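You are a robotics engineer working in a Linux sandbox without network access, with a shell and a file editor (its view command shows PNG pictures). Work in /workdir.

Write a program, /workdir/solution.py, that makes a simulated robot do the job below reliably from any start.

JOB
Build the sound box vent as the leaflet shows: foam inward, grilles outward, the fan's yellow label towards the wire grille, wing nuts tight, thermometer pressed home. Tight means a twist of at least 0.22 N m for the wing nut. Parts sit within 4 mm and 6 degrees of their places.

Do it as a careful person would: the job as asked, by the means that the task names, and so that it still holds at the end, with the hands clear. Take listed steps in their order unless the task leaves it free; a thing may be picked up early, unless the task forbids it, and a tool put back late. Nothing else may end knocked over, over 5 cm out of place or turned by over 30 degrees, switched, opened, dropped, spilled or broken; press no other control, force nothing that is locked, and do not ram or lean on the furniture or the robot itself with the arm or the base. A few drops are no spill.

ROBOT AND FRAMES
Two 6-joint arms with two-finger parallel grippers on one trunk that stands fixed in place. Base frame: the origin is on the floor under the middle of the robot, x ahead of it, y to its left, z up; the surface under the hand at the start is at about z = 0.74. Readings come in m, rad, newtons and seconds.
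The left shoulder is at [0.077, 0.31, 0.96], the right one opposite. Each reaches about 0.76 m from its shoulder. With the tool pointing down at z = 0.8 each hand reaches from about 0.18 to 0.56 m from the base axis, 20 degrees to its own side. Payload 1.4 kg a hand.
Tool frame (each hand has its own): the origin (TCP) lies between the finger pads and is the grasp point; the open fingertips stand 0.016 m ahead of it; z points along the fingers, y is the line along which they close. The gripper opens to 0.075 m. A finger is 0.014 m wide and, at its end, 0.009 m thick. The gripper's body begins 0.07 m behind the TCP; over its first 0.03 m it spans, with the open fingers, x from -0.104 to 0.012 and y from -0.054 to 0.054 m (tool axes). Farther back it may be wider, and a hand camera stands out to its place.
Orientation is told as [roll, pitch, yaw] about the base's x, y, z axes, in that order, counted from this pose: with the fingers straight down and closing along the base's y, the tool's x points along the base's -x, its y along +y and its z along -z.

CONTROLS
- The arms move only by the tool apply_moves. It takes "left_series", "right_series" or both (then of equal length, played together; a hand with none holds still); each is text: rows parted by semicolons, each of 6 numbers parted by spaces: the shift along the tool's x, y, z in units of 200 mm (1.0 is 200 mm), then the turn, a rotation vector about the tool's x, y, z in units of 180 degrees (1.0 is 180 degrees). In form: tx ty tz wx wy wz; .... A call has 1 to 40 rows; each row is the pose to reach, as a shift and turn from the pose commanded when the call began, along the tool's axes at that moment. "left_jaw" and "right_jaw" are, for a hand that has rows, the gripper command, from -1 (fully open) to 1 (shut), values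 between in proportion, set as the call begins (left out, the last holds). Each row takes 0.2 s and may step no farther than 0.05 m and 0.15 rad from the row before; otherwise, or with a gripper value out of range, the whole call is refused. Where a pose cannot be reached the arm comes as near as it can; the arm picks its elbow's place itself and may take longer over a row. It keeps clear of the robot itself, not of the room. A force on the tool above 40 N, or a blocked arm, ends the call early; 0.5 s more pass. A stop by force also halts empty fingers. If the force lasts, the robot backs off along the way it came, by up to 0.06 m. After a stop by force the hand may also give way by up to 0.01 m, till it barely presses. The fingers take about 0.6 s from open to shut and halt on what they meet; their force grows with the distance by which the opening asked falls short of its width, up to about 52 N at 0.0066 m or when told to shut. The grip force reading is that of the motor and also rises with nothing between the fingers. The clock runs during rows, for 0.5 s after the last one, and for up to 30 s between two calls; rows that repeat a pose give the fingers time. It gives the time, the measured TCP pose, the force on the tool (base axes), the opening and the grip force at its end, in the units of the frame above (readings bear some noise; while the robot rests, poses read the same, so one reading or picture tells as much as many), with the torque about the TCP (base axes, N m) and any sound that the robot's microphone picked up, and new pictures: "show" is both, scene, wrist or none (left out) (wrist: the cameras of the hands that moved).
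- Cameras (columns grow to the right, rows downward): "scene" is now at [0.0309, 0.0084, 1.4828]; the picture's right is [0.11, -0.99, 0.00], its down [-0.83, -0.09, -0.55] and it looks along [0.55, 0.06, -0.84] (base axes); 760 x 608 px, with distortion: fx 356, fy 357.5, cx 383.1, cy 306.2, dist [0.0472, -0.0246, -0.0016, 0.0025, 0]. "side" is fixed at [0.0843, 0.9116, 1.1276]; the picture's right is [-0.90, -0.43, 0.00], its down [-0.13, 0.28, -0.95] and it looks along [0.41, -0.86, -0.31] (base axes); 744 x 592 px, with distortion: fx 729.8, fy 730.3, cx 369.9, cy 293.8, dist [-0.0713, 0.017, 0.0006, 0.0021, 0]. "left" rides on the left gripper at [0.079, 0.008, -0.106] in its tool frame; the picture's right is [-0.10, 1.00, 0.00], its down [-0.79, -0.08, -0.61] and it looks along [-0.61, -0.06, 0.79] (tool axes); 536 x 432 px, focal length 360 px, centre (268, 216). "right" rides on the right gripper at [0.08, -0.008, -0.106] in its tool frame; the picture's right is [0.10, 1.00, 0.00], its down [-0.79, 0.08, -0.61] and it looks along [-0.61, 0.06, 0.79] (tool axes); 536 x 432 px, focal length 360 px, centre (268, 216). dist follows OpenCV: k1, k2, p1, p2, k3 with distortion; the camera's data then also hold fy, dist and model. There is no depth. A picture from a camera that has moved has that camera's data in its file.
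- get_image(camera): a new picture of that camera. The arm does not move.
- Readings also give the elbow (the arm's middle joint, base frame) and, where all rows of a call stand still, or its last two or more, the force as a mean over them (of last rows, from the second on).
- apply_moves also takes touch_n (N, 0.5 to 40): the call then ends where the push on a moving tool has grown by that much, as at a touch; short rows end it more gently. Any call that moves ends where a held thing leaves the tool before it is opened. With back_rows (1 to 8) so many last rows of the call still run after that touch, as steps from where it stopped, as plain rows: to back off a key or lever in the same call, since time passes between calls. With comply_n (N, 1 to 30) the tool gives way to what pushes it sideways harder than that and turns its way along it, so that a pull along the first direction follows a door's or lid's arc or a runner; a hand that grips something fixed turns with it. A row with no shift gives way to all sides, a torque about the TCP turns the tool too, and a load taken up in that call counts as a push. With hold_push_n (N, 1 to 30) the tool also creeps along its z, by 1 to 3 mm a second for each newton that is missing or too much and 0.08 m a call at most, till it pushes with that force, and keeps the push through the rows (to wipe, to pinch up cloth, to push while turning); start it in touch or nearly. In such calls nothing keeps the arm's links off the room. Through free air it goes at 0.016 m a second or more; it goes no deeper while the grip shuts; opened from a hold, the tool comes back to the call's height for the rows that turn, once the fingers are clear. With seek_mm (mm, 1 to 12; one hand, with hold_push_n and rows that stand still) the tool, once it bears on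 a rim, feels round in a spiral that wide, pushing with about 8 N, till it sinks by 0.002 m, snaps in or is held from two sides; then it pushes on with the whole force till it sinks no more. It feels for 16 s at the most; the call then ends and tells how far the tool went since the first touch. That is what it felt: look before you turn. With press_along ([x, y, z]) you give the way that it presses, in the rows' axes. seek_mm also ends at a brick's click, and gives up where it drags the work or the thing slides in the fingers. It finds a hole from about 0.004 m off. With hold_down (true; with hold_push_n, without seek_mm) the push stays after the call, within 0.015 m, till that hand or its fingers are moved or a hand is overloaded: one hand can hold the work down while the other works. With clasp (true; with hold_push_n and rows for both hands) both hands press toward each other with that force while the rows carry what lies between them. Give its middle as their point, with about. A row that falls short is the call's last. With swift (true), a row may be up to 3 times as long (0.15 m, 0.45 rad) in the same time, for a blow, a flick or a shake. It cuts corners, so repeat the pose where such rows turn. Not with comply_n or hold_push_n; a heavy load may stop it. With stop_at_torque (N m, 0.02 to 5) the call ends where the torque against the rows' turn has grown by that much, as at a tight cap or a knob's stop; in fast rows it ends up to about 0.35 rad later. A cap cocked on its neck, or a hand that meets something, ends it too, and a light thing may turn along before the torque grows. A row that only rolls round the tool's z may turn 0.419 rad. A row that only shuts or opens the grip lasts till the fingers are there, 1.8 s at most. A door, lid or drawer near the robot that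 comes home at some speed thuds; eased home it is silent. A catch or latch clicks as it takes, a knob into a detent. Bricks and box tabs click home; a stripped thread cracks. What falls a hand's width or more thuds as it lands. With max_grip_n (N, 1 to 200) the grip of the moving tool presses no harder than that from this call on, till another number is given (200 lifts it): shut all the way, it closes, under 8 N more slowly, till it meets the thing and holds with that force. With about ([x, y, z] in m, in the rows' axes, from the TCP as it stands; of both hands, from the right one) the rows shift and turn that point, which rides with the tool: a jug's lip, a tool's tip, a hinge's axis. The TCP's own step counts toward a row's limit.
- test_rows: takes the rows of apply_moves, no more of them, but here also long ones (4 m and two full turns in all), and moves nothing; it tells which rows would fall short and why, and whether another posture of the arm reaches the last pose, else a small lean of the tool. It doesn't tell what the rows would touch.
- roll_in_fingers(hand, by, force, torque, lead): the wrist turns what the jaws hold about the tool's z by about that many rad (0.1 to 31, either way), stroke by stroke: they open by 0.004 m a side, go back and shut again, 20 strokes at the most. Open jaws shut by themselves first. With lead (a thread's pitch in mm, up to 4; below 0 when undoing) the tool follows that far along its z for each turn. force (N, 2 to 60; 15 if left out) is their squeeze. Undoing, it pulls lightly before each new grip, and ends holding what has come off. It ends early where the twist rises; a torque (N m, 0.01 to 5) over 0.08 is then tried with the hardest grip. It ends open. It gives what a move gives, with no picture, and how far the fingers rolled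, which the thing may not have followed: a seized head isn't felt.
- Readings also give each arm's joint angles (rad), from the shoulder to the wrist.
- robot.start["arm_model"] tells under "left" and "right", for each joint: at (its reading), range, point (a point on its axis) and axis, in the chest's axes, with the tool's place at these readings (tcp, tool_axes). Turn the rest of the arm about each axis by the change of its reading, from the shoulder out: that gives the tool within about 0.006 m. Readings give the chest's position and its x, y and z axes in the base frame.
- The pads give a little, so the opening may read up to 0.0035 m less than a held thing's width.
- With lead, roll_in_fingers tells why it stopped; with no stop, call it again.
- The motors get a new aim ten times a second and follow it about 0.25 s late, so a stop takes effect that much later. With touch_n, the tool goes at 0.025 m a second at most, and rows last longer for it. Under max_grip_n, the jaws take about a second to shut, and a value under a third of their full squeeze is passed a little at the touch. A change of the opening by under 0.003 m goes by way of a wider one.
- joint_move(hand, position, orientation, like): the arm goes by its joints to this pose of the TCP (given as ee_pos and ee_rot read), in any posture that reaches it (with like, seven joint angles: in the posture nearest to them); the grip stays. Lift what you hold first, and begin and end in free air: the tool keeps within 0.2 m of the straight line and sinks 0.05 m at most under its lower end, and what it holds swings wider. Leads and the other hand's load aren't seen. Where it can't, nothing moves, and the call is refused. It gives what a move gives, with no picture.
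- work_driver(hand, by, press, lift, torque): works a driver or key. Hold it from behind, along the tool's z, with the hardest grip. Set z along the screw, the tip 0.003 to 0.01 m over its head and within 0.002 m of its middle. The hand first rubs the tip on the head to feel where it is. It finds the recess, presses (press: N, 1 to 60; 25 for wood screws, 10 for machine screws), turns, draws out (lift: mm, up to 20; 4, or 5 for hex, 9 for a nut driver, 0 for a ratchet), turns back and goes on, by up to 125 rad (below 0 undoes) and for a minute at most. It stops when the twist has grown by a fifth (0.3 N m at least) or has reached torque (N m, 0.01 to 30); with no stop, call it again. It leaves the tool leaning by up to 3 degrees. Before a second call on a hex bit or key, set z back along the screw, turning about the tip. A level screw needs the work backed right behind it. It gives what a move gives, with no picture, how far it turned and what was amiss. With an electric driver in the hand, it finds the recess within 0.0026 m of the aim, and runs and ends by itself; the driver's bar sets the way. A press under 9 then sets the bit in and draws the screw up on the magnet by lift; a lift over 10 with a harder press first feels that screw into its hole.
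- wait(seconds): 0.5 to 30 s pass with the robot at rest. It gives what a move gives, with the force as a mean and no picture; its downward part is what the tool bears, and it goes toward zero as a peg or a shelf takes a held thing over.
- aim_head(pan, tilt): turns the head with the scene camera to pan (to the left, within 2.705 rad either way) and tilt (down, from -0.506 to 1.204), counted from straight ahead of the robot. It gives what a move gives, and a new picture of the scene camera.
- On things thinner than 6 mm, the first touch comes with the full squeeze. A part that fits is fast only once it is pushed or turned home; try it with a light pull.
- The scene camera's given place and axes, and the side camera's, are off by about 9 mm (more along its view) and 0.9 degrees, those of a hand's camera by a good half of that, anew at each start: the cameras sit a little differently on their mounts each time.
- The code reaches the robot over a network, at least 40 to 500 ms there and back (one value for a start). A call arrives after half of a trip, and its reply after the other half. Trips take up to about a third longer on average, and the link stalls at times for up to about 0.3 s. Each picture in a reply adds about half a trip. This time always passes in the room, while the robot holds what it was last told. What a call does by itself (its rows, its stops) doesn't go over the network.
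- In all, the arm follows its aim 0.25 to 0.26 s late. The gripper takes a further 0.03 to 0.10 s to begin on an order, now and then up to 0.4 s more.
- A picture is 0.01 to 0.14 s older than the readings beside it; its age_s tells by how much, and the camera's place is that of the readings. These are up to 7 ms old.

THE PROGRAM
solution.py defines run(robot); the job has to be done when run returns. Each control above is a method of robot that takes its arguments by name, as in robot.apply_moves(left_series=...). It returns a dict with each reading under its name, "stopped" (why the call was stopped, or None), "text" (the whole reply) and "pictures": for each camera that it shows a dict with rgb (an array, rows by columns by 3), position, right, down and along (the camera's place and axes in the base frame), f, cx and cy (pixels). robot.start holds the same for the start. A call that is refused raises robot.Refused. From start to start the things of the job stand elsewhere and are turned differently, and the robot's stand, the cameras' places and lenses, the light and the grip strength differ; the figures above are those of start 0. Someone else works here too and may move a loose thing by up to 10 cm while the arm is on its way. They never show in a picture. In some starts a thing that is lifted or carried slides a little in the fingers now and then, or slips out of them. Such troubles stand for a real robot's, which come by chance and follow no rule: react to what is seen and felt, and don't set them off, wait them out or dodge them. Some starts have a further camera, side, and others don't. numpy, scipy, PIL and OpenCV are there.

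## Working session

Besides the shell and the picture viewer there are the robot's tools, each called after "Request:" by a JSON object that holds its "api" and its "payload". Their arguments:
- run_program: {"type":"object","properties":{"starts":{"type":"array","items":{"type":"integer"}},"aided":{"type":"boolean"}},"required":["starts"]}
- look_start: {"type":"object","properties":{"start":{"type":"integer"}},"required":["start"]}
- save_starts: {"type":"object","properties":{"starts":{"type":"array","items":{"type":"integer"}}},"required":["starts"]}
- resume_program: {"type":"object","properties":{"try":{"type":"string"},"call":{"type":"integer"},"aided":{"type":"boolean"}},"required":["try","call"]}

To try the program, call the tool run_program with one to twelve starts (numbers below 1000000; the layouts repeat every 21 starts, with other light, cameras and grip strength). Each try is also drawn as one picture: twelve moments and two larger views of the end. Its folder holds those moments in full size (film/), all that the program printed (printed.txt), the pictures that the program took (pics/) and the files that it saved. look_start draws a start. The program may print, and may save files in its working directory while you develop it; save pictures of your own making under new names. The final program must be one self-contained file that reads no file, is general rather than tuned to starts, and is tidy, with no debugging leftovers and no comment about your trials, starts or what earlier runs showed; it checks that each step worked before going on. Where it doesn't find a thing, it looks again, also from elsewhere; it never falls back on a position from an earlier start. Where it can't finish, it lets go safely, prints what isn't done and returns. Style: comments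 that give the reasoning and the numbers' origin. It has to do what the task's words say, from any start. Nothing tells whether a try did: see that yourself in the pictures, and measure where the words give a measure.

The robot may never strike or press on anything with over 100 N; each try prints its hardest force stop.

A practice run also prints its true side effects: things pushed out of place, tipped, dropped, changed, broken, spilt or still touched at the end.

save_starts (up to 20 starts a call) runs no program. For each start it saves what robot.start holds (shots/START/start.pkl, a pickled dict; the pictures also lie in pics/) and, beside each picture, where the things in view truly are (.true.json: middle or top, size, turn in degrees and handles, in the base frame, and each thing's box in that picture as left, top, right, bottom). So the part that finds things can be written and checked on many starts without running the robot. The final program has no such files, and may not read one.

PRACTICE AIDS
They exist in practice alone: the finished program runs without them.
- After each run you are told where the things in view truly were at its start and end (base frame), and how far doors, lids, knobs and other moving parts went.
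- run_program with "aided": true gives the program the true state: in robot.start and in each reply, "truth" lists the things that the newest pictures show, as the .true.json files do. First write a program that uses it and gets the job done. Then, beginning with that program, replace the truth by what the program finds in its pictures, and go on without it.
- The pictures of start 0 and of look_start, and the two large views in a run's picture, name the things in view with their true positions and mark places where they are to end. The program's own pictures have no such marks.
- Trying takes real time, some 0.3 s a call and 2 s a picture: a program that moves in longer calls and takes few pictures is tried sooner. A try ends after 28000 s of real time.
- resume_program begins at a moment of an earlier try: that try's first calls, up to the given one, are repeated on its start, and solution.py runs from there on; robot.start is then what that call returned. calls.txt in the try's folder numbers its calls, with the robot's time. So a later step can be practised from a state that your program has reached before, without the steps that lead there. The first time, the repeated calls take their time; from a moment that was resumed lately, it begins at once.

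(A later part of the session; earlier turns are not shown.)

```bash
cd /workdir; cat dev/k2.py
```

```text
# ---------------------------------------------------------------------------------------------
# The kit, measured from pictures (mm). A panel's origin is the middle of its shoulder, with x along it,
# z up and its marked side (grille, foam or label) towards +y; so a seated panel's origin lies on its board.

TABLE_Z = 0.74
TALL, TAB, LID = 87, 9, 9
STUDS = [(x, y) for x in (-138, 138) for y in (-73, 73)]
STUD_TOP = 116


def slot(x, y, long, wide, across=False):
    a, b = (wide, long) if across else (long, wide)
    return box(SLOT, (x - a / 2, x + a / 2), (y - b / 2, y + b / 2), (-1, 0.02))


def panel(material, length, tab, *faces):
    return Shape(box(material, length, 12, (0, TALL)), box(material, tab, 12, (-TAB, 0)), *faces)


def wing(side):
    outline = [(5, 3), (5, 8.6), (9.6, 17.2), (16.8, 17.2), (18.7, 12.2), (15.1, 5.3), (9, 3)]
    return METAL, np.array([[side * x, y, z] for x, z in outline for y in (-1.8, 1.8)], float)


# Where the leaflet puts each panel on the floor: x, y (mm) and the way its marked side faces (degrees of yaw).
SEATS = {"baffle": [(-52, 14, 90), (-2, -14, 90), (48, 14, 90)], "fan": [(98, 0, -90)], "filter": [(-100, 0, 90)],
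         "louvre": [(-140, 0, 90)], "grille": [(140, 0, -90)], "wall": [(0, 56, 180), (0, -56, 0)]}
# How the kit comes on its rack and its tray.
RACKED = {"filter": [(0, 0, 0)], "louvre": [(-118, 0, 180)], "grille": [(118, 0, 180)],
          "wall": [(0, 115, 0), (0, 170, 0)]}
RACK_BAFFLES = [(x, 57.3, 0) for x in (-105.7, 0, 105.7)]
ON_TRAY = {kind: [(x, y, 0) for y in (82.5, 27.5, -27.5, -82.5)] for kind, x in (("buffer", -75), ("nut", -15))}
PROBE_HOLE = (72, 0)

SHAPES = {
    "floor": Shape(box(WOOD, 320, 170, (-18, 0)), slot(98, 0, 82, 27.3, True),
                   *[slot(x, y, 121.3, 13.8) for x, y, _ in SEATS["wall"]],
                   *[slot(x, y, 37.6, 13.6, True) for kind in ("baffle", "filter", "louvre", "grille") for x, y, _ in SEATS[kind]],
                   *[rod(METAL, 5.7, (0, STUD_TOP - 0.5), at, sides=8) for at in STUDS]),
    "lid": Shape(box(WOOD, 320.5, 170.5, (0.5, LID)), box(WOOD, (-49.5, 34.5), 20.4, (LID, 29)),
                 *[rod(HOLE, 8.2, (8, LID + 0.02), at, sides=8) for at in STUDS], rod(HOLE, 5.6, (8, LID + 0.02), PROBE_HOLE, sides=8)),
    "rack": Shape(box(WOOD, 332.5, (-25, 197), (-18, 0)), *[slot(x, y, 37.6, 13.6) for x, y, _ in RACK_BAFFLES]),
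    "tray": Shape(box(WOOD, 241, 231, (-37, 0))),
    "baffle": panel(WOOD, 60, 36, *[box(DARK, 58, (6 * side, 10.5 * side), (3, 85)) for side in (1, -1)]),
    "filter": panel(BLUE, 88, 36),
    "louvre": panel(WOOD, 88, 36, rod(METAL, 74, (6, 9), (0, 44), 1), rod(OTHER, 63, (-6.02, -5), (0, 44), 1)),
    "grille": panel(WOOD, 88, 36, rod(OTHER, 72, (6, 9), (0, 44), 1), rod(OTHER, 63, (-6.02, -5), (0, 44), 1)),
    "wall": panel(WOOD, 292, 120, box(DARK, 286, (6, 10.4), (2, 85))),
    "fan": Shape(box(DARK, 79.8, 24.9, (-TAB, 79.8 - TAB)), rod(YELLOW, 32, (11, 12.47), (0, 40 - TAB), 1)),
    "buffer": Shape(rod(DARK, 22, (0, 8))),
    "nut": Shape(rod(METAL, 14, (0, 9), sides=12), wing(1), wing(-1)),
    "thermometer": Shape(rod(CHROME, 37, (0, 12)), rod(PAPER, 35, (11, 12.02)), rod(CHROME, 4, (-30, 0), sides=8)),
    "leaflet": Shape(box(PAPER, 4, 414, (0, 302))),
}
# The height of each thing's origin when it stands on the table (mm).
STANDS = dict(floor=18, lid=0, rack=18, tray=38, buffer=0, nut=0, leaflet=0, fan=TAB, baffle=TAB, filter=TAB,
              louvre=TAB, grille=TAB, wall=TAB)


LEAFLET_LEAN = 26.6 * DEG


def place(x, y, yaw=0, z=0):
    return flat_pose(x * MM, y * MM, z * MM, yaw * DEG)
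```

```bash
cd /workdir; cat dev/k3.py
```

```text
# ---------------------------------------------------------------------------------------------
# Keeping clear: boxes against boxes.

def boxes(placed):
    """The poses and half sizes of all boxes of these (poses, shape) pairs."""
    return (np.concatenate([T[..., None, :, :] @ shape.frames for T, shape in placed], -3),
            np.vstack([shape.halves for _, shape in placed]))


def clearance(movers, obstacles, cap=0.04):
    """For each of a row of poses of the moving boxes, their distance from the obstacles, up to `cap`
    (by separating axes, so never overstated; below zero where they overlap)."""
    (frames, half), (back, size) = movers, (inv(obstacles[0]), obstacles[1])
    local = frames[..., :3, 3] @ back[:, :3, :3].reshape(-1, 3).T + back[:, :3, 3].ravel()
    beyond = np.maximum(np.abs(local) - size.ravel(), 0) ** 2
    reach = (np.linalg.norm(half, axis=1)[:, None] + cap) ** 2
    row, mover, other = np.nonzero(beyond[..., 0::3] + beyond[..., 1::3] + beyond[..., 2::3] < reach)
    D = back[other] @ frames[row, mover]
    R = D[:, :3, :3]
    own, fixed = np.swapaxes(R, 1, 2), np.broadcast_to(np.eye(3), R.shape)
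    axes = unit(np.concatenate([fixed, own, np.cross(fixed[:, :, None], own[:, None]).reshape(-1, 9, 3)], 1) + 1e-9)
    apart = np.abs(axes @ D[:, :3, 3:]) - np.abs(axes) @ size[other][..., None] - np.abs(axes @ R) @ half[mover][..., None]
    result = np.full(len(frames), cap)
    np.minimum.at(result, row, apart.max((1, 2), initial=-1))
    return result


# ---------------------------------------------------------------------------------------------
# The arms: where they truly are, and how to bring them to a pose in spite of friction.

OPENING = 0.075
# A finger's cross-sections as the hand's camera shows them: height, front, back, inner and outer face (mm).
FINGER = [(15.6, 8.3, -4.2, 0, 0.6), (9.3, 6.1, -11.1, 0, 4.1), (-9.6, 6.6, -27.2, 0.6, 6.7),
          (-49.9, 6.8, -61, 3.1, 23.2)]


def finger_shape(side):
    rings = [np.array([[f, side * i, z], [b, side * i, z], [f, side * o, z], [b, side * (i + o) / 2, z]])
             for z, f, b, i, o in FINGER]
    return Shape(*[(DARK, np.vstack(pair)) for pair in zip(rings, rings[1:])],
                 box(OTHER, (-88, 10), (2 * side, 27 * side), (-69, -48)))


def finger_bulk(side):
    """The same outline in steps, and at least as thick as the description has the finger's end."""
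    return Shape(*[box(OTHER, (back, 8), (0, side * thick), z) for z, back, thick in (
        ((13, 16), -5, 8), ((8, 13), -11, 8), ((1, 8), -18, 8), ((-10, 1), -27, 8), ((-23, -10), -38, 12), ((-36, -23), -50, 18),
        ((-49, -36), -61, 23), ((-69, -49), -88, 27))])


FINGER_BULK = [finger_bulk(1), finger_bulk(-1)]
HAND_SHAPE = Shape(box(OTHER, (-104, 12), 112, (-100, -66)), rod(OTHER, 66, (-200, -100), (-44, 0), sides=8))
LINK_SHAPES = [None, Shape(box(OTHER, 110, 110, (-40, 300))), Shape(box(OTHER, (-40, 280), 84, (-45, 55))),
               Shape(box(OTHER, (-40, 100), 72, (-110, 30))), None, None]
CAMERA_SHAPE = Shape(box(OTHER, 34, 34, (-32, -2)), box(OTHER, 14, (0, 75), (-70, -20)))
# What each joint's reading may be off by, and how far it rests short of its command (degrees).
JOINT_ERROR = np.array([1.6, 0.7, 0.7, 2.5, 2.2, 4.0]) * DEG
FRICTION = np.array([0.33, 1.25, 0.85, 0.65, 0.65, 0.75]) * DEG
PLAY, JITTER = spread(3.5, 3, 0.6, 0.7), spread(0.6, 0.5, 0.12, 0.16)
HAND_MOUNT = np.array([3 * MM, 3 * MM, 6.5 * MM, 0.3 * DEG, 0.3 * DEG, 0.3 * DEG])
# About how far the hand and its load travel for a radian of each joint (m).
LEVER = np.array([0.45, 0.45, 0.35, 0.28, 0.22, 0.14])


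class Trouble(Exception):
    """A step did not work; whoever catches this looks again and tries anew."""


def camera_pose(data):
    u, _, v = np.linalg.svd(np.stack([data["right"], data["down"], data["along"]], 1))
    return pose(data["position"], u @ v)


def read_pose(reply, hand):
    return pose(reply[hand + "_ee_pos"], Rotation.from_euler("xyz", reply[hand + "_ee_rot"]).as_matrix() @ DOWN)


class Arm:
    def __init__(self, rig, name):
        self.rig, self.name, self.links, world = rig, name, [], rig.world
        for axis, error, shape in zip(JOINT_AXES, JOINT_ERROR, LINK_SHAPES):
            self.links.append(Node(world, "link", (self.links or [None])[-1], None, np.eye(6)[3 + axis] * error, shape))
        self.hand = Node(world, "hand", self.links[-1], None, PLAY, HAND_SHAPE)
        self.fingers = [Node(world, "finger", self.hand, None, np.eye(6)[1] * 0.2 * MM, finger_shape(s)) for s in (1, -1)]
        self.camera = Node(world, "camera", self.hand, None, HAND_MOUNT, CAMERA_SHAPE)
        self.grasp = Node(world, "grasp", self.hand)
        start = rig.robot.start
        self.camera.read = inv(read_pose(start, name)) @ camera_pose(start["pictures"][name])
        self.q = ik(name, read_pose(start, name))[0]
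        self.command = self.q.copy()
        self.lag = np.array([-FRICTION, FRICTION])
        self.held, self.jaw = None, OPENING
        self.update(start)

    def update(self, reply):
        q = ik(self.name, read_pose(reply, self.name))[0]
        moved = np.abs(q - self.q).max()
        self.hand.fade(math.exp(-moved / (50 * DEG)), PLAY)
        self.hand.loosen(JITTER * min(moved / (0.3 * DEG), 1))
        self.q, self.width = q, reply[self.name + "_grip_width"]
        self.force = np.array(reply[self.name + "_wrist_force"])
        for node, T in zip(self.links + [self.hand], arm_links(self.name, q)):
            node.read = T
        for node, side in zip(self.fingers, (1, -1)):
            node.read = pose([0, side * self.width / 2, 0])

    @property
    def pose(self):
        return self.hand.pose

    @property
    def offsets(self):
        return np.array([rotvec(link.T[:3, :3])[axis] for link, axis in zip(self.links, JOINT_AXES)])

    def solve(self, T):
        """The joint readings at which the tool truly has the poses T, and the room left to the joints' ends."""
        return ik(self.name, T @ inv(self.hand.T), self.offsets)

    def parts(self, T, opening):
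        """The hand's parts, as (poses, shape) pairs, with the tool at the poses T."""
        fingers = [(T @ flat_pose(0, side * opening / 2, 0, 0), shape) for side, shape in zip((1, -1), FINGER_BULK)]
        return [(T, HAND_SHAPE), (T @ self.camera.read, CAMERA_SHAPE), *fingers]

    def boxes(self, q, opening=None):
        """The boxes of the arm at a row of joint readings: as it is now, or empty with this opening."""
        links = chain(self.name, q + self.offsets)
        T = links[-1] @ self.hand.T
        placed = [(link, shape) for link, shape in zip(links, LINK_SHAPES) if shape]
        if opening is None:
            opening = max(self.width, self.jaw)
            if self.held:
                placed.append((T @ inv(self.pose) @ self.held.pose, self.held.shape))
        return boxes(placed + self.parts(T, opening))

    def route(self, goal, obstacles, margin=0.025):
        """A joint path to the goal: straight up, along the straight joint line raised over whatever
        is in its way, and straight down. On a table higher is safer, so no search is needed."""
        line = np.linspace(self.q, goal, 3 + int(np.linalg.norm((goal - self.q) * LEVER) / 0.03))
        tools, layers, stuck = fk(self.name, line + self.offsets) @ self.hand.T, [line], False
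        for height in np.arange(1, 19) * 0.015:
            q, room = self.solve(up(height) @ tools)
            # Where the tool cannot rise as it is turned, the shoulder alone lifts it on.
            stuck = stuck | (room < 0.02)
            layers.append(np.where(stuck[:, None], layers[-1] - np.eye(6)[1] * 0.015 / LEVER[1], q))
        layers = np.array(layers)
        room = clearance(self.boxes(layers.reshape(-1, 6)), obstacles, margin).reshape(len(layers), -1)
        # The other hand may be overhead; then the way must stay lower.
        for top in (19, 12, 7, 3, 1):
            least = np.minimum.accumulate(room[top - 1::-1])[::-1]
            need = (least >= least[-1] - 0.001).argmax(0)
            if least[-1].min() > 0.006 and all(room[:need[k] + 1, k].min() > min(room[0, k] - 0.005, 0.003) for k in (0, -1)):
                break
        else:
            raise Trouble("no free way")
        n = np.arange(len(line))
        level = np.max([np.interp(n, [i, j], need[[i, j]], 0, 0) for i, j in itertools.combinations(n, 2)], 0)
        across = [[np.interp(level[k], range(len(layers)), joint) for joint in layers[:, k].T] for k in n]
        # The arm follows 0.25 s late, so it rests at the two corners not to cut them.
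        return list(np.vstack([layers[need[0]:0:-2, 0][::-1], across[0 if need[0] else 1:], layers[need[-1]:0:-2, -1], line[-1:]]))

    def send(self, commands, jaw=None, step=0.04, **options):
        """Play joint commands as rows, split where a row would step too far."""
        path = [self.command]
        for q in commands:
            for count in itertools.count(1):
                part = np.linspace(path[-1], q, count + 1)
                poses = fk(self.name, part)
                steps = gap(poses[:-1], poses[1:])
                if np.linalg.norm(steps[:, :3], axis=1).max() <= step and np.linalg.norm(steps[:, 3:], axis=1).max() <= 0.14:
                    break
            path += list(part[1:])
        if jaw is not None:
            self.jaw = jaw
            options[self.name + "_jaw"] = float(np.clip(1 - 2 * jaw / OPENING, -1, 1))
        for first in range(1, len(path), 40):
            part = np.array(path[first:first + 40])
            rows = gap(fk(self.name, self.command), fk(self.name, part)) / np.repeat([0.2, math.pi], 3)
            options[self.name + "_series"] = "; ".join(" ".join("%.6f" % v for v in row) for row in rows)
            reply = self.rig.call("apply_moves", **options)
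            self.command = self.q.copy() if reply["stopped"] else part[-1]
            if reply["stopped"]:
                break
            if "hold_push_n" in options or "out of reach" in reply["text"]:
                self.resync()
        return reply

    def follow(self, path, learn=True, **options):
        """Move the joints' readings along a path: each command runs ahead of its joint by the friction
        in the way it goes. In free air, that friction is learnt from where the joints come to rest."""
        commands, last, ahead, way = [], self.q, self.command - self.q, np.full(6, -1)
        for q in path:
            moves = np.abs(q - last) > 0.04 * DEG
            way, last = np.where(moves, q > last, way), np.where(moves, q, last)
            ahead = np.where(moves, self.lag[way, range(6)], ahead)
            commands.append(np.clip(last + ahead, Q_LOW + 0.002, Q_HIGH - 0.002))
        reply = self.send(commands, **options)
        if reply["stopped"] and (learn or "left the tool" in reply["stopped"]):
            raise Trouble(reply["stopped"])
        for j in np.flatnonzero((way >= 0) & learn):
            self.lag[way[j], j] += 0.4 * np.clip(self.command[j] - self.q[j] - self.lag[way[j], j], -0.6 * DEG, 0.6 * DEG)
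        return reply

    def glide(self, T, step=0.012, **options):
        """Move the tool to T along a straight line."""
        way = gap(self.pose, T)
        count = 2 + int(max(np.linalg.norm(way[:3]) / step, np.linalg.norm(way[3:]) / 0.1))
        q, room = self.solve(self.pose @ nudge(np.linspace(0, 1, count + 1)[1:, None] * way))
        if room.min() < -0.01:
            raise Trouble("out of reach")
        return self.follow(list(q), **options)

    def home_in(self, T, within, point=(0, 0, 0), tries=5):
        """Glide to T, and go on correcting until a point that rides with the tool is that near its place."""
        for _ in range(tries):
            miss = gap(self.pose, T)
            if max(np.linalg.norm(miss[:3] + np.cross(miss[3:], point)), 0.06 * np.linalg.norm(miss[3:])) < within:
                break
            self.glide(T)

    def resync(self):
        """Make the command known again, after a call in which the robot moved it by itself."""
        T = fk(self.name, self.q)
        self.command = self.q.copy()
        self.rig.call("joint_move", hand=self.name, position=T[:3, 3].tolist(),
                      orientation=Rotation.from_matrix(T[:3, :3] @ DOWN).as_euler("xyz").tolist())

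    def relax(self):
        """Stop pressing: command each joint into the middle of its friction."""
        self.send([self.q + self.lag.mean(0)])

    def seek(self, width=5, force=8):
        """Feel for a hole in a spiral, pressing straight down."""
        down = fk(self.name, self.command)[:3, :3].T @ [0, 0, -1]
        self.send([self.command] * 2, hold_push_n=force, seek_mm=width, press_along=down.tolist())

    def set_jaw(self, opening, **options):
        return self.send([self.command] * 2, jaw=opening, **options)


class Rig:
    """The robot and the belief about it and the room."""

    def __init__(self, robot):
        self.robot, self.world = robot, World()
        self.head = Node(self.world, "camera", None, None, 1.8 * HAND_MOUNT)
        self.arms = {name: Arm(self, name) for name in SIDE}

    def call(self, control, **arguments):
        reply = getattr(self.robot, control)(**arguments)
        if "left_ee_pos" in reply:
            for arm in self.arms.values():
                arm.update(reply)
        return reply

    def picture(self, camera):
        data = self.call("get_image", camera=camera)["pictures"][camera]
        if camera in self.arms:
            return Picture(data, self.arms[camera].camera)
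        self.head.read = camera_pose(data)
        return Picture(data, self.head)
```

```bash
cd /workdir; cat dev/k4.py dev/k5.py
```

```text
# ---------------------------------------------------------------------------------------------
# Finding the things.

def sweep(attitudes, spots, yaws):
    """Every attitude (a pose at the table's origin), at every spot (x, y), turned by every yaw."""
    turned = (pose(R=turn(2, np.asarray(yaws, float)))[:, None] @ np.array(attitudes)).reshape(-1, 4, 4)
    return (pose(np.insert(np.asarray(spots, float), 2, 0, axis=1))[:, None] @ turned).reshape(-1, 4, 4)


def patch(middle, radius, step):
    line = np.arange(-round(radius / step), round(radius / step) + 1) * step
    grid = np.stack(np.meshgrid(line, line), -1).reshape(-1, 2)
    return grid[np.linalg.norm(grid, axis=1) <= radius + 1e-6] + middle[:2]


def resting(shape, R, level):
    """The pose with attitude R at which a shape's lowest corner lies at the given level."""
    return pose([0, 0, level - (shape.corners @ R.T)[:, 2].min()], R)


def attitudes(kind, level=TABLE_Z):
    """The ways in which a thing can rest on a flat surface."""
    ways = [0]
    if kind == "leaflet":
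        return [pose([0, 0, level], turn(1, LEAFLET_LEAN))]
    if kind == "thermometer":
        ways = [0, 90, 180, 58]
    elif kind in SEATS:
        ways = [0, 90] if kind in ("baffle", "filter") else [0, 90, -90]
    return [resting(SHAPES[kind], turn(0, a * DEG), level) for a in ways]


GROUND = Shape(box(GREEN, 4000, 4000, (-200, 0)))
SEATED = spread(0.4, 0.2, 0.7, 0.6)
BOARDS = ("rack", "tray", "floor", "lid")
COMES_ON = dict(baffle="rack", fan="tray", thermometer="tray")
# What gives a thing away in a picture: a material, about how high that lies (mm), and how finely to search (mm).
SIGNS = dict(rack=(BLUE, 60, 12), leaflet=(PAPER, 0, 25), tray=(WOOD, 38, 15), floor=(WOOD, 18, 15), lid=(WOOD, 9, 15),
             fan=(DARK, 35, 12), baffle=(DARK, 40, 8), filter=(BLUE, 30, 10), louvre=(WOOD, 20, 12), grille=(WOOD, 20, 12),
             wall=(WOOD, 20, 15), buffer=(DARK, 7, 4), nut=(METAL, 8, 4), thermometer=(CHROME, 15, 6))
TWINS = {"tray": (90, 180, 270), "floor": (180,), "lid": (180,), "fan": (180,)}


def middle(thing):
    return carry(thing.pose, thing.shape.centre)


class Room:
    def __init__(self, rig):
        self.rig, self.world, self.things = rig, rig.world, {}

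    def add(self, kind, parent=None, T=None, sigma=None):
        thing = Node(self.world, kind, parent, pose([0, 0, -5]) if T is None else T, sigma, SHAPES[kind])
        self.things.setdefault(kind, []).append(thing)
        return thing

    def at_rest(self, without=()):
        return [thing for things in self.things.values() for thing in things
                if thing.name != "leaflet" and not any(node in without for node in thing.line)]

    def obstacles(self, without=(), arm=None):
        """The boxes of the table, of all things but these and what rides on them, and of an arm."""
        frames, half = boxes([(up(TABLE_Z), GROUND)] + [(thing.pose, thing.shape) for thing in self.at_rest(without) + self.things["leaflet"]])
        if arm:
            more = arm.boxes(arm.q)
            frames, half = np.vstack([frames, more[0]]), np.vstack([half, more[1] + 0.01])
        return frames, half

    def on_level(self, picture, pixels, z):
        origin, rays = picture.camera.pose[:3, 3], picture.rays(np.asarray(pixels, float))
        return (origin + rays * (z - origin[2]) / np.minimum(rays[:, 2:], -1e-3))[:, :2]

    def find_table(self, picture):
        green = cv2.morphologyEx((picture.suits[..., GREEN] > 0.6).astype(np.uint8), cv2.MORPH_OPEN, np.ones((3, 3)))
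        _, labels, stats, _ = cv2.connectedComponentsWithStats(cv2.dilate(green, np.ones((25, 25))))
        pixels = np.argwhere((labels == 1 + stats[1:, cv2.CC_STAT_AREA].argmax()) & (green > 0))[::3, ::-1]
        rim = cv2.approxPolyDP(cv2.convexHull(pixels.astype(np.int32)), 2, True)[:, 0]
        self.outline = self.on_level(picture, rim, TABLE_Z)
        corners = np.array([[x, y, z] for x, y in self.outline / MM for z in (-30, 0)], float)
        self.table = Node(self.world, "table", None, pose([0, 0, TABLE_Z]), None, Shape((GREEN, corners)))

    def on_table(self, spots, margin):
        sides = self.table.shape.planes[np.abs(self.table.shape.planes[:, 2]) < 0.5]
        return spots[(spots @ sides[:, :2].T + sides[:, 3]).max(1) < -margin]

    def ground(self, spots, without=None):
        """The height of the table, or of the board that lies there, at each spot."""
        level = np.full(len(spots), TABLE_Z)
        for board in self.at_rest([without]):
            if board.name in BOARDS:
                corners = board.shape.corners[:8]
                local = carry(inv(board.pose), np.insert(spots, 2, board.pose[2, 3], axis=1))[:, :2]
                over = ((local > corners.min(0)[:2]) & (local < corners.max(0)[:2])).all(1)
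                level = np.where(over, np.maximum(level, board.pose[2, 3] + corners[:, 2].max()), level)
        return level

    def odd_spots(self, picture, thing):
        """Spots on the table under pixels that have the thing's colour and that nothing known accounts for."""
        material, height, step = SIGNS[thing.name]
        mask = cv2.morphologyEx((picture.suits[..., material] > 0.5).astype(np.uint8), cv2.MORPH_OPEN, np.ones((2, 2)))
        pixels, found = np.argwhere(mask)[:, ::-1], []
        hidden = [node for node in self.world.nodes if thing in node.line]
        levels = np.unique(self.ground(patch(self.outline.mean(0), 0.8, 0.08), thing).round(2))
        for level in [TABLE_Z] if thing.name in BOARDS + ("leaflet",) else levels:
            z = level + height * MM
            spots = np.unique(np.round(self.on_level(picture, pixels, z) / (step * MM)), axis=0) * step * MM
            spots = self.on_table(spots, 0.01)
            if thing.name not in BOARDS + ("leaflet",):
                spots = spots[np.abs(self.ground(spots, thing) - level) < 0.007]
            seen = picture.project(np.insert(spots, 2, z, axis=1))
            known = self.world.cast(picture.camera.pose[:3, 3], picture.rays(seen), hidden)[2]
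            found.append(spots[picture.suit(seen, known) < 0.5])
        return np.vstack(found)

    def find(self, picture, thing, near=None):
        """Find a thing, with what rides on it, anywhere or within 15 cm of a point. Returns the match's merit."""
        kind, shape, spots = thing.name, thing.shape, self.odd_spots(picture, thing)
        board = kind in BOARDS + ("leaflet",)
        if near is not None:
            spots = np.vstack([spots[np.linalg.norm(spots - near[:2], axis=1) < 0.15], patch(near, 0.01, 0.01)])
        if not len(spots):
            return 0
        poses = sweep(attitudes(kind), spots, np.arange(0, 360, 7.5 if board else 15) * DEG)
        if not board:
            poses[:, :2, 3] -= carry(poses, shape.centre)[:, :2] - poses[:, :2, 3]
            poses[:, 2, 3] += self.ground(carry(poses, shape.centre)[:, :2], thing) - TABLE_Z
        # A panel mostly stands, and a part mostly lies near the board that it comes on.
        bonus = 0.3 * (poses[:, 2, 2] > 0.9) * (kind in SEATS)
        if kind in COMES_ON:
            bonus -= 2 * np.maximum(np.linalg.norm(poses[:, :3, 3] - middle(self.things[COMES_ON[kind]][0]), axis=1) - 0.3, 0)
        riders = {node: node.shape for node in self.at_rest() if node.parent is thing}
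        thing.shape = Shape(*shape.solids, *[solid for node in riders for solid in node.shape.moved(node.T)])
        for node in riders:
            node.shape = None
        sigma = spread(8, 0.3, 0.05, 2.5) if board else spread(0.6 * SIGNS[kind][2], 0.5, 0.3, 8)
        merit = hunt(self.world, picture, thing, poses, sigma, 10 if board and near is None else 5, bonus, TWINS.get(kind, ()))
        for node, own in {**riders, thing: shape}.items():
            node.shape = own
        say("   find", kind, merit, *self.world.note, len(poses), middle(thing) * 1e3, thing.pose[:3, 2], yaw_of(thing.pose) / DEG)
        return merit

    def survey(self, picture):
        """Find all things but the thermometer in the head's picture, the large ones first."""
        self.find_table(picture)
        for kind, contents in (("rack", RACKED), ("leaflet", {}), ("tray", ON_TRAY), ("floor", {}), ("lid", {})):
            board = self.add(kind)
            for name, places in contents.items():
                for at in places:
                    self.add(name, board, place(*at), SEATED if kind == "rack" else spread(1.5, 0.1, 0.1, 2))
            self.find(picture, board)
        for kind in ("fan", "baffle", "baffle", "baffle"):
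            self.find(picture, self.add(kind))


# ---------------------------------------------------------------------------------------------
# Choosing grips, hands and places to regrip.

X, Y, Z = np.eye(3)
# The corners of a fingertip, in the tool's axes (mm).
TIP = np.array([[8.3, 0, 15.6], [-4.2, 0, 15.6], [-11.1, 0, 9.3]])
Grip = collections.namedtuple("Grip", "pose width cost")


def pinch(point, across, toward, depth=0.0):
    """The tool's pose (from mm) closing along `across`, the fingers pointing along `toward`,
    with the point that far ahead of the TCP."""
    return pose((point - depth * toward) * MM, np.stack([np.cross(across, toward), across, toward], -1))


def slant(degrees, way=X):
    """Straight down, leant towards a level direction."""
    return way * math.sin(degrees * DEG) - Z * math.cos(degrees * DEG)


def tip_pinch(across, tilt):
    """A pinch of a small thing that stands on its origin, the fingertips 1.5 mm above its base."""
    T = pinch(np.zeros(3), across, slant(tilt, np.cross(Z, across)))
    tips = carry(T, TIP * MM)
    return pose(-tips[:2].mean(0) * [1, 1, 0] + (1.5 * MM - tips[:, 2].min()) * Z) @ T


def heading(degrees):
    return turn(2, degrees * DEG) @ X


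@functools.cache
def grips(kind, dragging=False):
    """The ways to hold a thing, in its own axes, as arrays. The cost says how little a way is liked."""
    low, high = SHAPES[kind].corners.min(0) / MM, SHAPES[kind].corners.max(0) / MM
    ways = []
    for flip, tilt in itertools.product((1, -1), range(-64, 65, 8)):
        lean = (tilt / 45) ** 2
        if kind in SEATS:
            # By the top edge, deep enough for the whole pad (it ends 10 mm behind the TCP).
            for x in range(-96, 97, 12) if kind == "wall" else (-20, 0, 20):
                point = np.array([x, (low[1] + high[1]) / 2, high[2] - 12])
                ways.append((pinch(point, flip * Y, slant(tilt)), high[1] - low[1], lean + abs(x) / 150))
        if abs(tilt) > 40:
            continue
        if kind == "baffle":
            # Across its width, which is the only way when it lies flat.
            for z, side in itertools.product((45, 70), (-88, 0, 88)):
                ways.append((pinch(z * Z, flip * X, slant(side + tilt, Y), 8), 60, 1.5))
        if kind == "floor":
            # By the web between a wall's slot and the board's edge.
            ways += [(pinch(y * Y + 9 * Z, flip * Y, slant(tilt)), 22.1, lean) for y in (-74, 74)]
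        if kind == "lid" and not dragging:
            ways.append((pinch(np.array([-3, 0, 28]), flip * Y, slant(tilt)), 20.4, lean))
        if kind == "lid" and dragging:
            # Leaning across the handle, one fingertip at its foot and the other over its far edge.
            for roll in range(-39, 40, 3):
                R = turn(0, roll * DEG)
                width = 20.4 * R[1, 1] + 19 * abs(R[2, 1])
                tips = np.array([-3, 0, 10]) - np.sign(roll) * (10.2 * Y - width / 2 * R @ Y)
                ways.append((pinch(tips, flip * R @ Y, R @ slant(tilt), 15), width, 3 * lean + abs(roll) / 15))
        if kind == "buffer":
            ways += [(tip_pinch(flip * heading(a), tilt), 22, lean) for a in range(0, 180, 20)]
        if kind == "nut":
            # By the hub, the wings standing out between the fingers.
            ways.append((tip_pinch(flip * Y, tilt), 14, 3 * lean))
        if kind == "thermometer":
            for a, side in itertools.product(range(0, 180, 30), (0, 90, 180, 270)):
                across = flip * heading(a)
                ways.append((pinch(6 * Z, across, slant(side + tilt, np.cross(Z, across)), 11), 37, lean / 4))
    poses, widths, costs = map(np.array, zip(*ways))
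    return Grip(poses, widths * MM, costs)


class Seat:
    """A place for a thing: a pose on a parent; how deep the thing sinks in after its first touch; how far
    aside (along its y) it comes down; and how far (rad) the hand must be able to turn it there."""

    def __init__(self, parent, T, depth=0.0, aside=0.0, twist=0.0, cost=0.0):
        self.parent, self.T, self.depth, self.aside, self.twist, self.cost = parent, T, depth, aside, twist, cost

    @property
    def pose(self):
        return self.parent.pose @ self.T


def opening_for(width):
    return np.minimum(width + 0.014, OPENING)


def hover(shape, T, obstacles):
    """How far a thing must rise from T to be 12 mm above whatever stands within 20 mm of it."""
    heights = np.arange(0.012, 0.2, 0.004)
    room = clearance(boxes([(up(heights) @ T, shape)]), obstacles, 0.02)
    return next((h for k, h in enumerate(heights) if (room[k:] >= np.minimum(0.02, 0.0115 + heights[k:] - h)).all()), 0.2)


def rise(thing, T, tool):
    """How far the tool must rise for its fingertips to be 15 mm above the thing at T (the floor's studs aside)."""
    corners = thing.shape.corners[:8 if thing.name == "floor" else None]
    return np.maximum(carry(T, corners)[..., 2].max(-1)[..., None] + 0.031 - tool[..., 2, 3], 0.02)


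def strain(room):
    """The cost of a posture by the room (rad) it leaves to the joints' ends; 0.03 is kept for corrections."""
    return np.where(room > 0.03, 0.012 / (np.abs(room - 0.03) + 0.01), np.inf)


class Planner:
    """Finds the hand, the grip and the stops on the way that bring a thing to one of its goals."""

    def __init__(self, room, thing, holder=None, dragging=False):
        self.room, self.thing, self.holder, self.dragging = room, thing, holder, dragging
        self.arms, self.around = list(room.rig.arms.values()), room.obstacles([thing])
        self.ways = grips(thing.name, dragging)
        if holder:
            present = inv(thing.pose) @ holder.pose, holder.width, 0
            self.ways = Grip(*(np.concatenate([[v], rest]) for v, rest in zip(present, self.ways)))

    def grip(self, number):
        return Grip(*(v[number] for v in self.ways))

    def costs(self, arm, seat, exact):
        """The cost of each grip at a seat (None: where the thing is), by reach and (exact) by clearance."""
        thing, ways = self.thing, self.ways
        present = (np.arange(len(ways.cost)) == 0) & bool(self.holder)
        if self.holder and not seat:
            return np.where(present & (arm is self.holder), 0, np.inf)
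        place = seat.pose if seat else thing.pose
        tools = place @ ways.pose
        lift = rise(thing, place, tools)
        if exact and not self.dragging:
            lift = np.maximum(lift, hover(thing.shape, place, self.around))
        (low, room), (high, more) = arm.solve(tools), arm.solve(up(lift) @ tools)
        room = np.minimum(room, more)
        if seat and seat.twist:
            turned = place @ pose(R=turn(2, np.linspace(0, seat.twist, 7)))[:, None] @ ways.pose
            room = np.minimum(room, arm.solve(turned)[1].min(0))
        cost = np.where((tools[:, 2, 2] < 0) & ~(present & (arm is not self.holder)), strain(room), np.inf)
        ok = np.flatnonzero(np.isfinite(cost))
        if exact and len(ok):
            opening = opening_for(ways.width[ok])
            spare = np.min([clearance(arm.boxes(q[ok], opening), self.around, 0.02) for q in (low, (low + high) / 2, high)], 0)
            if not self.dragging:
                own = clearance(arm.boxes(low[ok], opening), boxes([(place, thing.shape)]), 0.02)
                spare = np.where((own > 0) | present[ok], spare, -1)
            cost[ok] += np.where(spare > 0, 0.003 / (np.abs(spare) + 0.001), np.inf)
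        return cost

    def leg(self, goals, rests=()):
        """The first leg (arm, grip, seat) of the cheapest way, putting the thing down on the rests to regrip
        where need be. Clearance, which takes long, is reckoned only for the places that the best way uses."""
        seats = [None, *goals, *rests]
        fees = np.array([np.inf] + [seat.cost for seat in seats[1:]])
        cost = np.array([[self.costs(arm, seat, False) for seat in seats] for arm in self.arms])
        checked = set()
        while True:
            to_go = np.where(np.arange(len(seats)) <= len(goals), 0, np.inf)
            for _ in range(3):
                arriving = cost + (to_go + fees)[:, None]
                total = cost + (arriving.min(1) + self.ways.cost + 2)[:, None]
                to_go = np.minimum(to_go, total.min((0, 2)))
            if np.isinf(total[:, 0]).all():
                return None
            legs, at = [], 0
            while not 0 < at <= len(goals):
                a, g = np.unravel_index(total[:, at].argmin(), total[:, at].shape)
                legs.append((a, g, at, at := arriving[a, :, g].argmin()))
            unchecked = {(a, p) for a, _, *ends in legs for p in ends} - checked
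            if not unchecked:
                a, g, _, p = legs[0]
                say("  plan", self.thing.name, [(self.arms[a].name, self.ways.pose[g, :3, 3] * 1e3, self.ways.pose[g, :3, 2], p) for a, g, _, p in legs], total[:, 0].min(), len(checked))
                return self.arms[a], self.grip(g), seats[p]
            for a, p in unchecked:
                cost[a, p] = self.costs(self.arms[a], seats[p], True)
            checked |= unchecked

    def meeting(self, goals):
        """A hand-over on the way to a goal: the giver and its grip, the taker and its grip, and the thing's pose in the air."""
        arms, ways, random = self.arms, self.ways, self.room.world.random
        first = np.array([self.costs(arm, None, True) for arm in arms]) + ways.cost
        last = np.min([[self.costs(arm, seat, True) for arm in arms] for seat in goals], 0) + ways.cost
        pairs = []
        for a, g in np.argwhere(first < np.sort(first.ravel())[min(60, first.size - 1)]):
            h = np.flatnonzero(np.isfinite(last[1 - a]))
            giving = boxes(arms[a].parts(ways.pose[g], opening_for(ways.width[g])))
            spare = np.min([clearance(boxes(arms[1 - a].parts(ways.pose[h] @ up(-back), opening_for(ways.width[h]))), giving, 0.02)
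                            for back in (0, 0.02)], 0)
            pairs += [(first[a, g] + last[1 - a, k] + 0.01 / s, a, g, k) for k, s in zip(h, spare) if s > 0.003]
        airs = pose(random.uniform([0.27, -0.15, 0.9], [0.45, 0.15, 1.1], (6000, 3)), Rotation.random(6000, random).as_matrix())
        for _, a, g, h in sorted(pairs)[:40]:
            (q, room), (p, more) = [arm.solve(airs @ ways.pose[k] @ up(np.array([[0], [-0.06]]))) for arm, k in ((arms[a], g), (arms[1 - a], h))]
            room = np.minimum(room, more).min(0)
            for k in np.argsort(-room)[:12]:
                giving, taking = arms[a].boxes(q[:1, k], ways.width[g]), arms[1 - a].boxes(p[:, k], opening_for(ways.width[h]))
                if room[k] > 0.15 and min(clearance(both, self.around).min() for both in (giving, taking)) > 0.03 \
                        and (clearance(taking, (giving[0][0], giving[1])) > [0.002, 0.025]).all():
                    say("  meeting", arms[a].name, ways.pose[g, :3, 1:3].T, ways.pose[h, :3, 1:3].T, airs[k, :3, 3] * 1e3, room[k], q[0, k] / DEG, p[0, k] / DEG)
                    return arms[a], self.grip(g), arms[1 - a], self.grip(h), airs[k]
        return None
```

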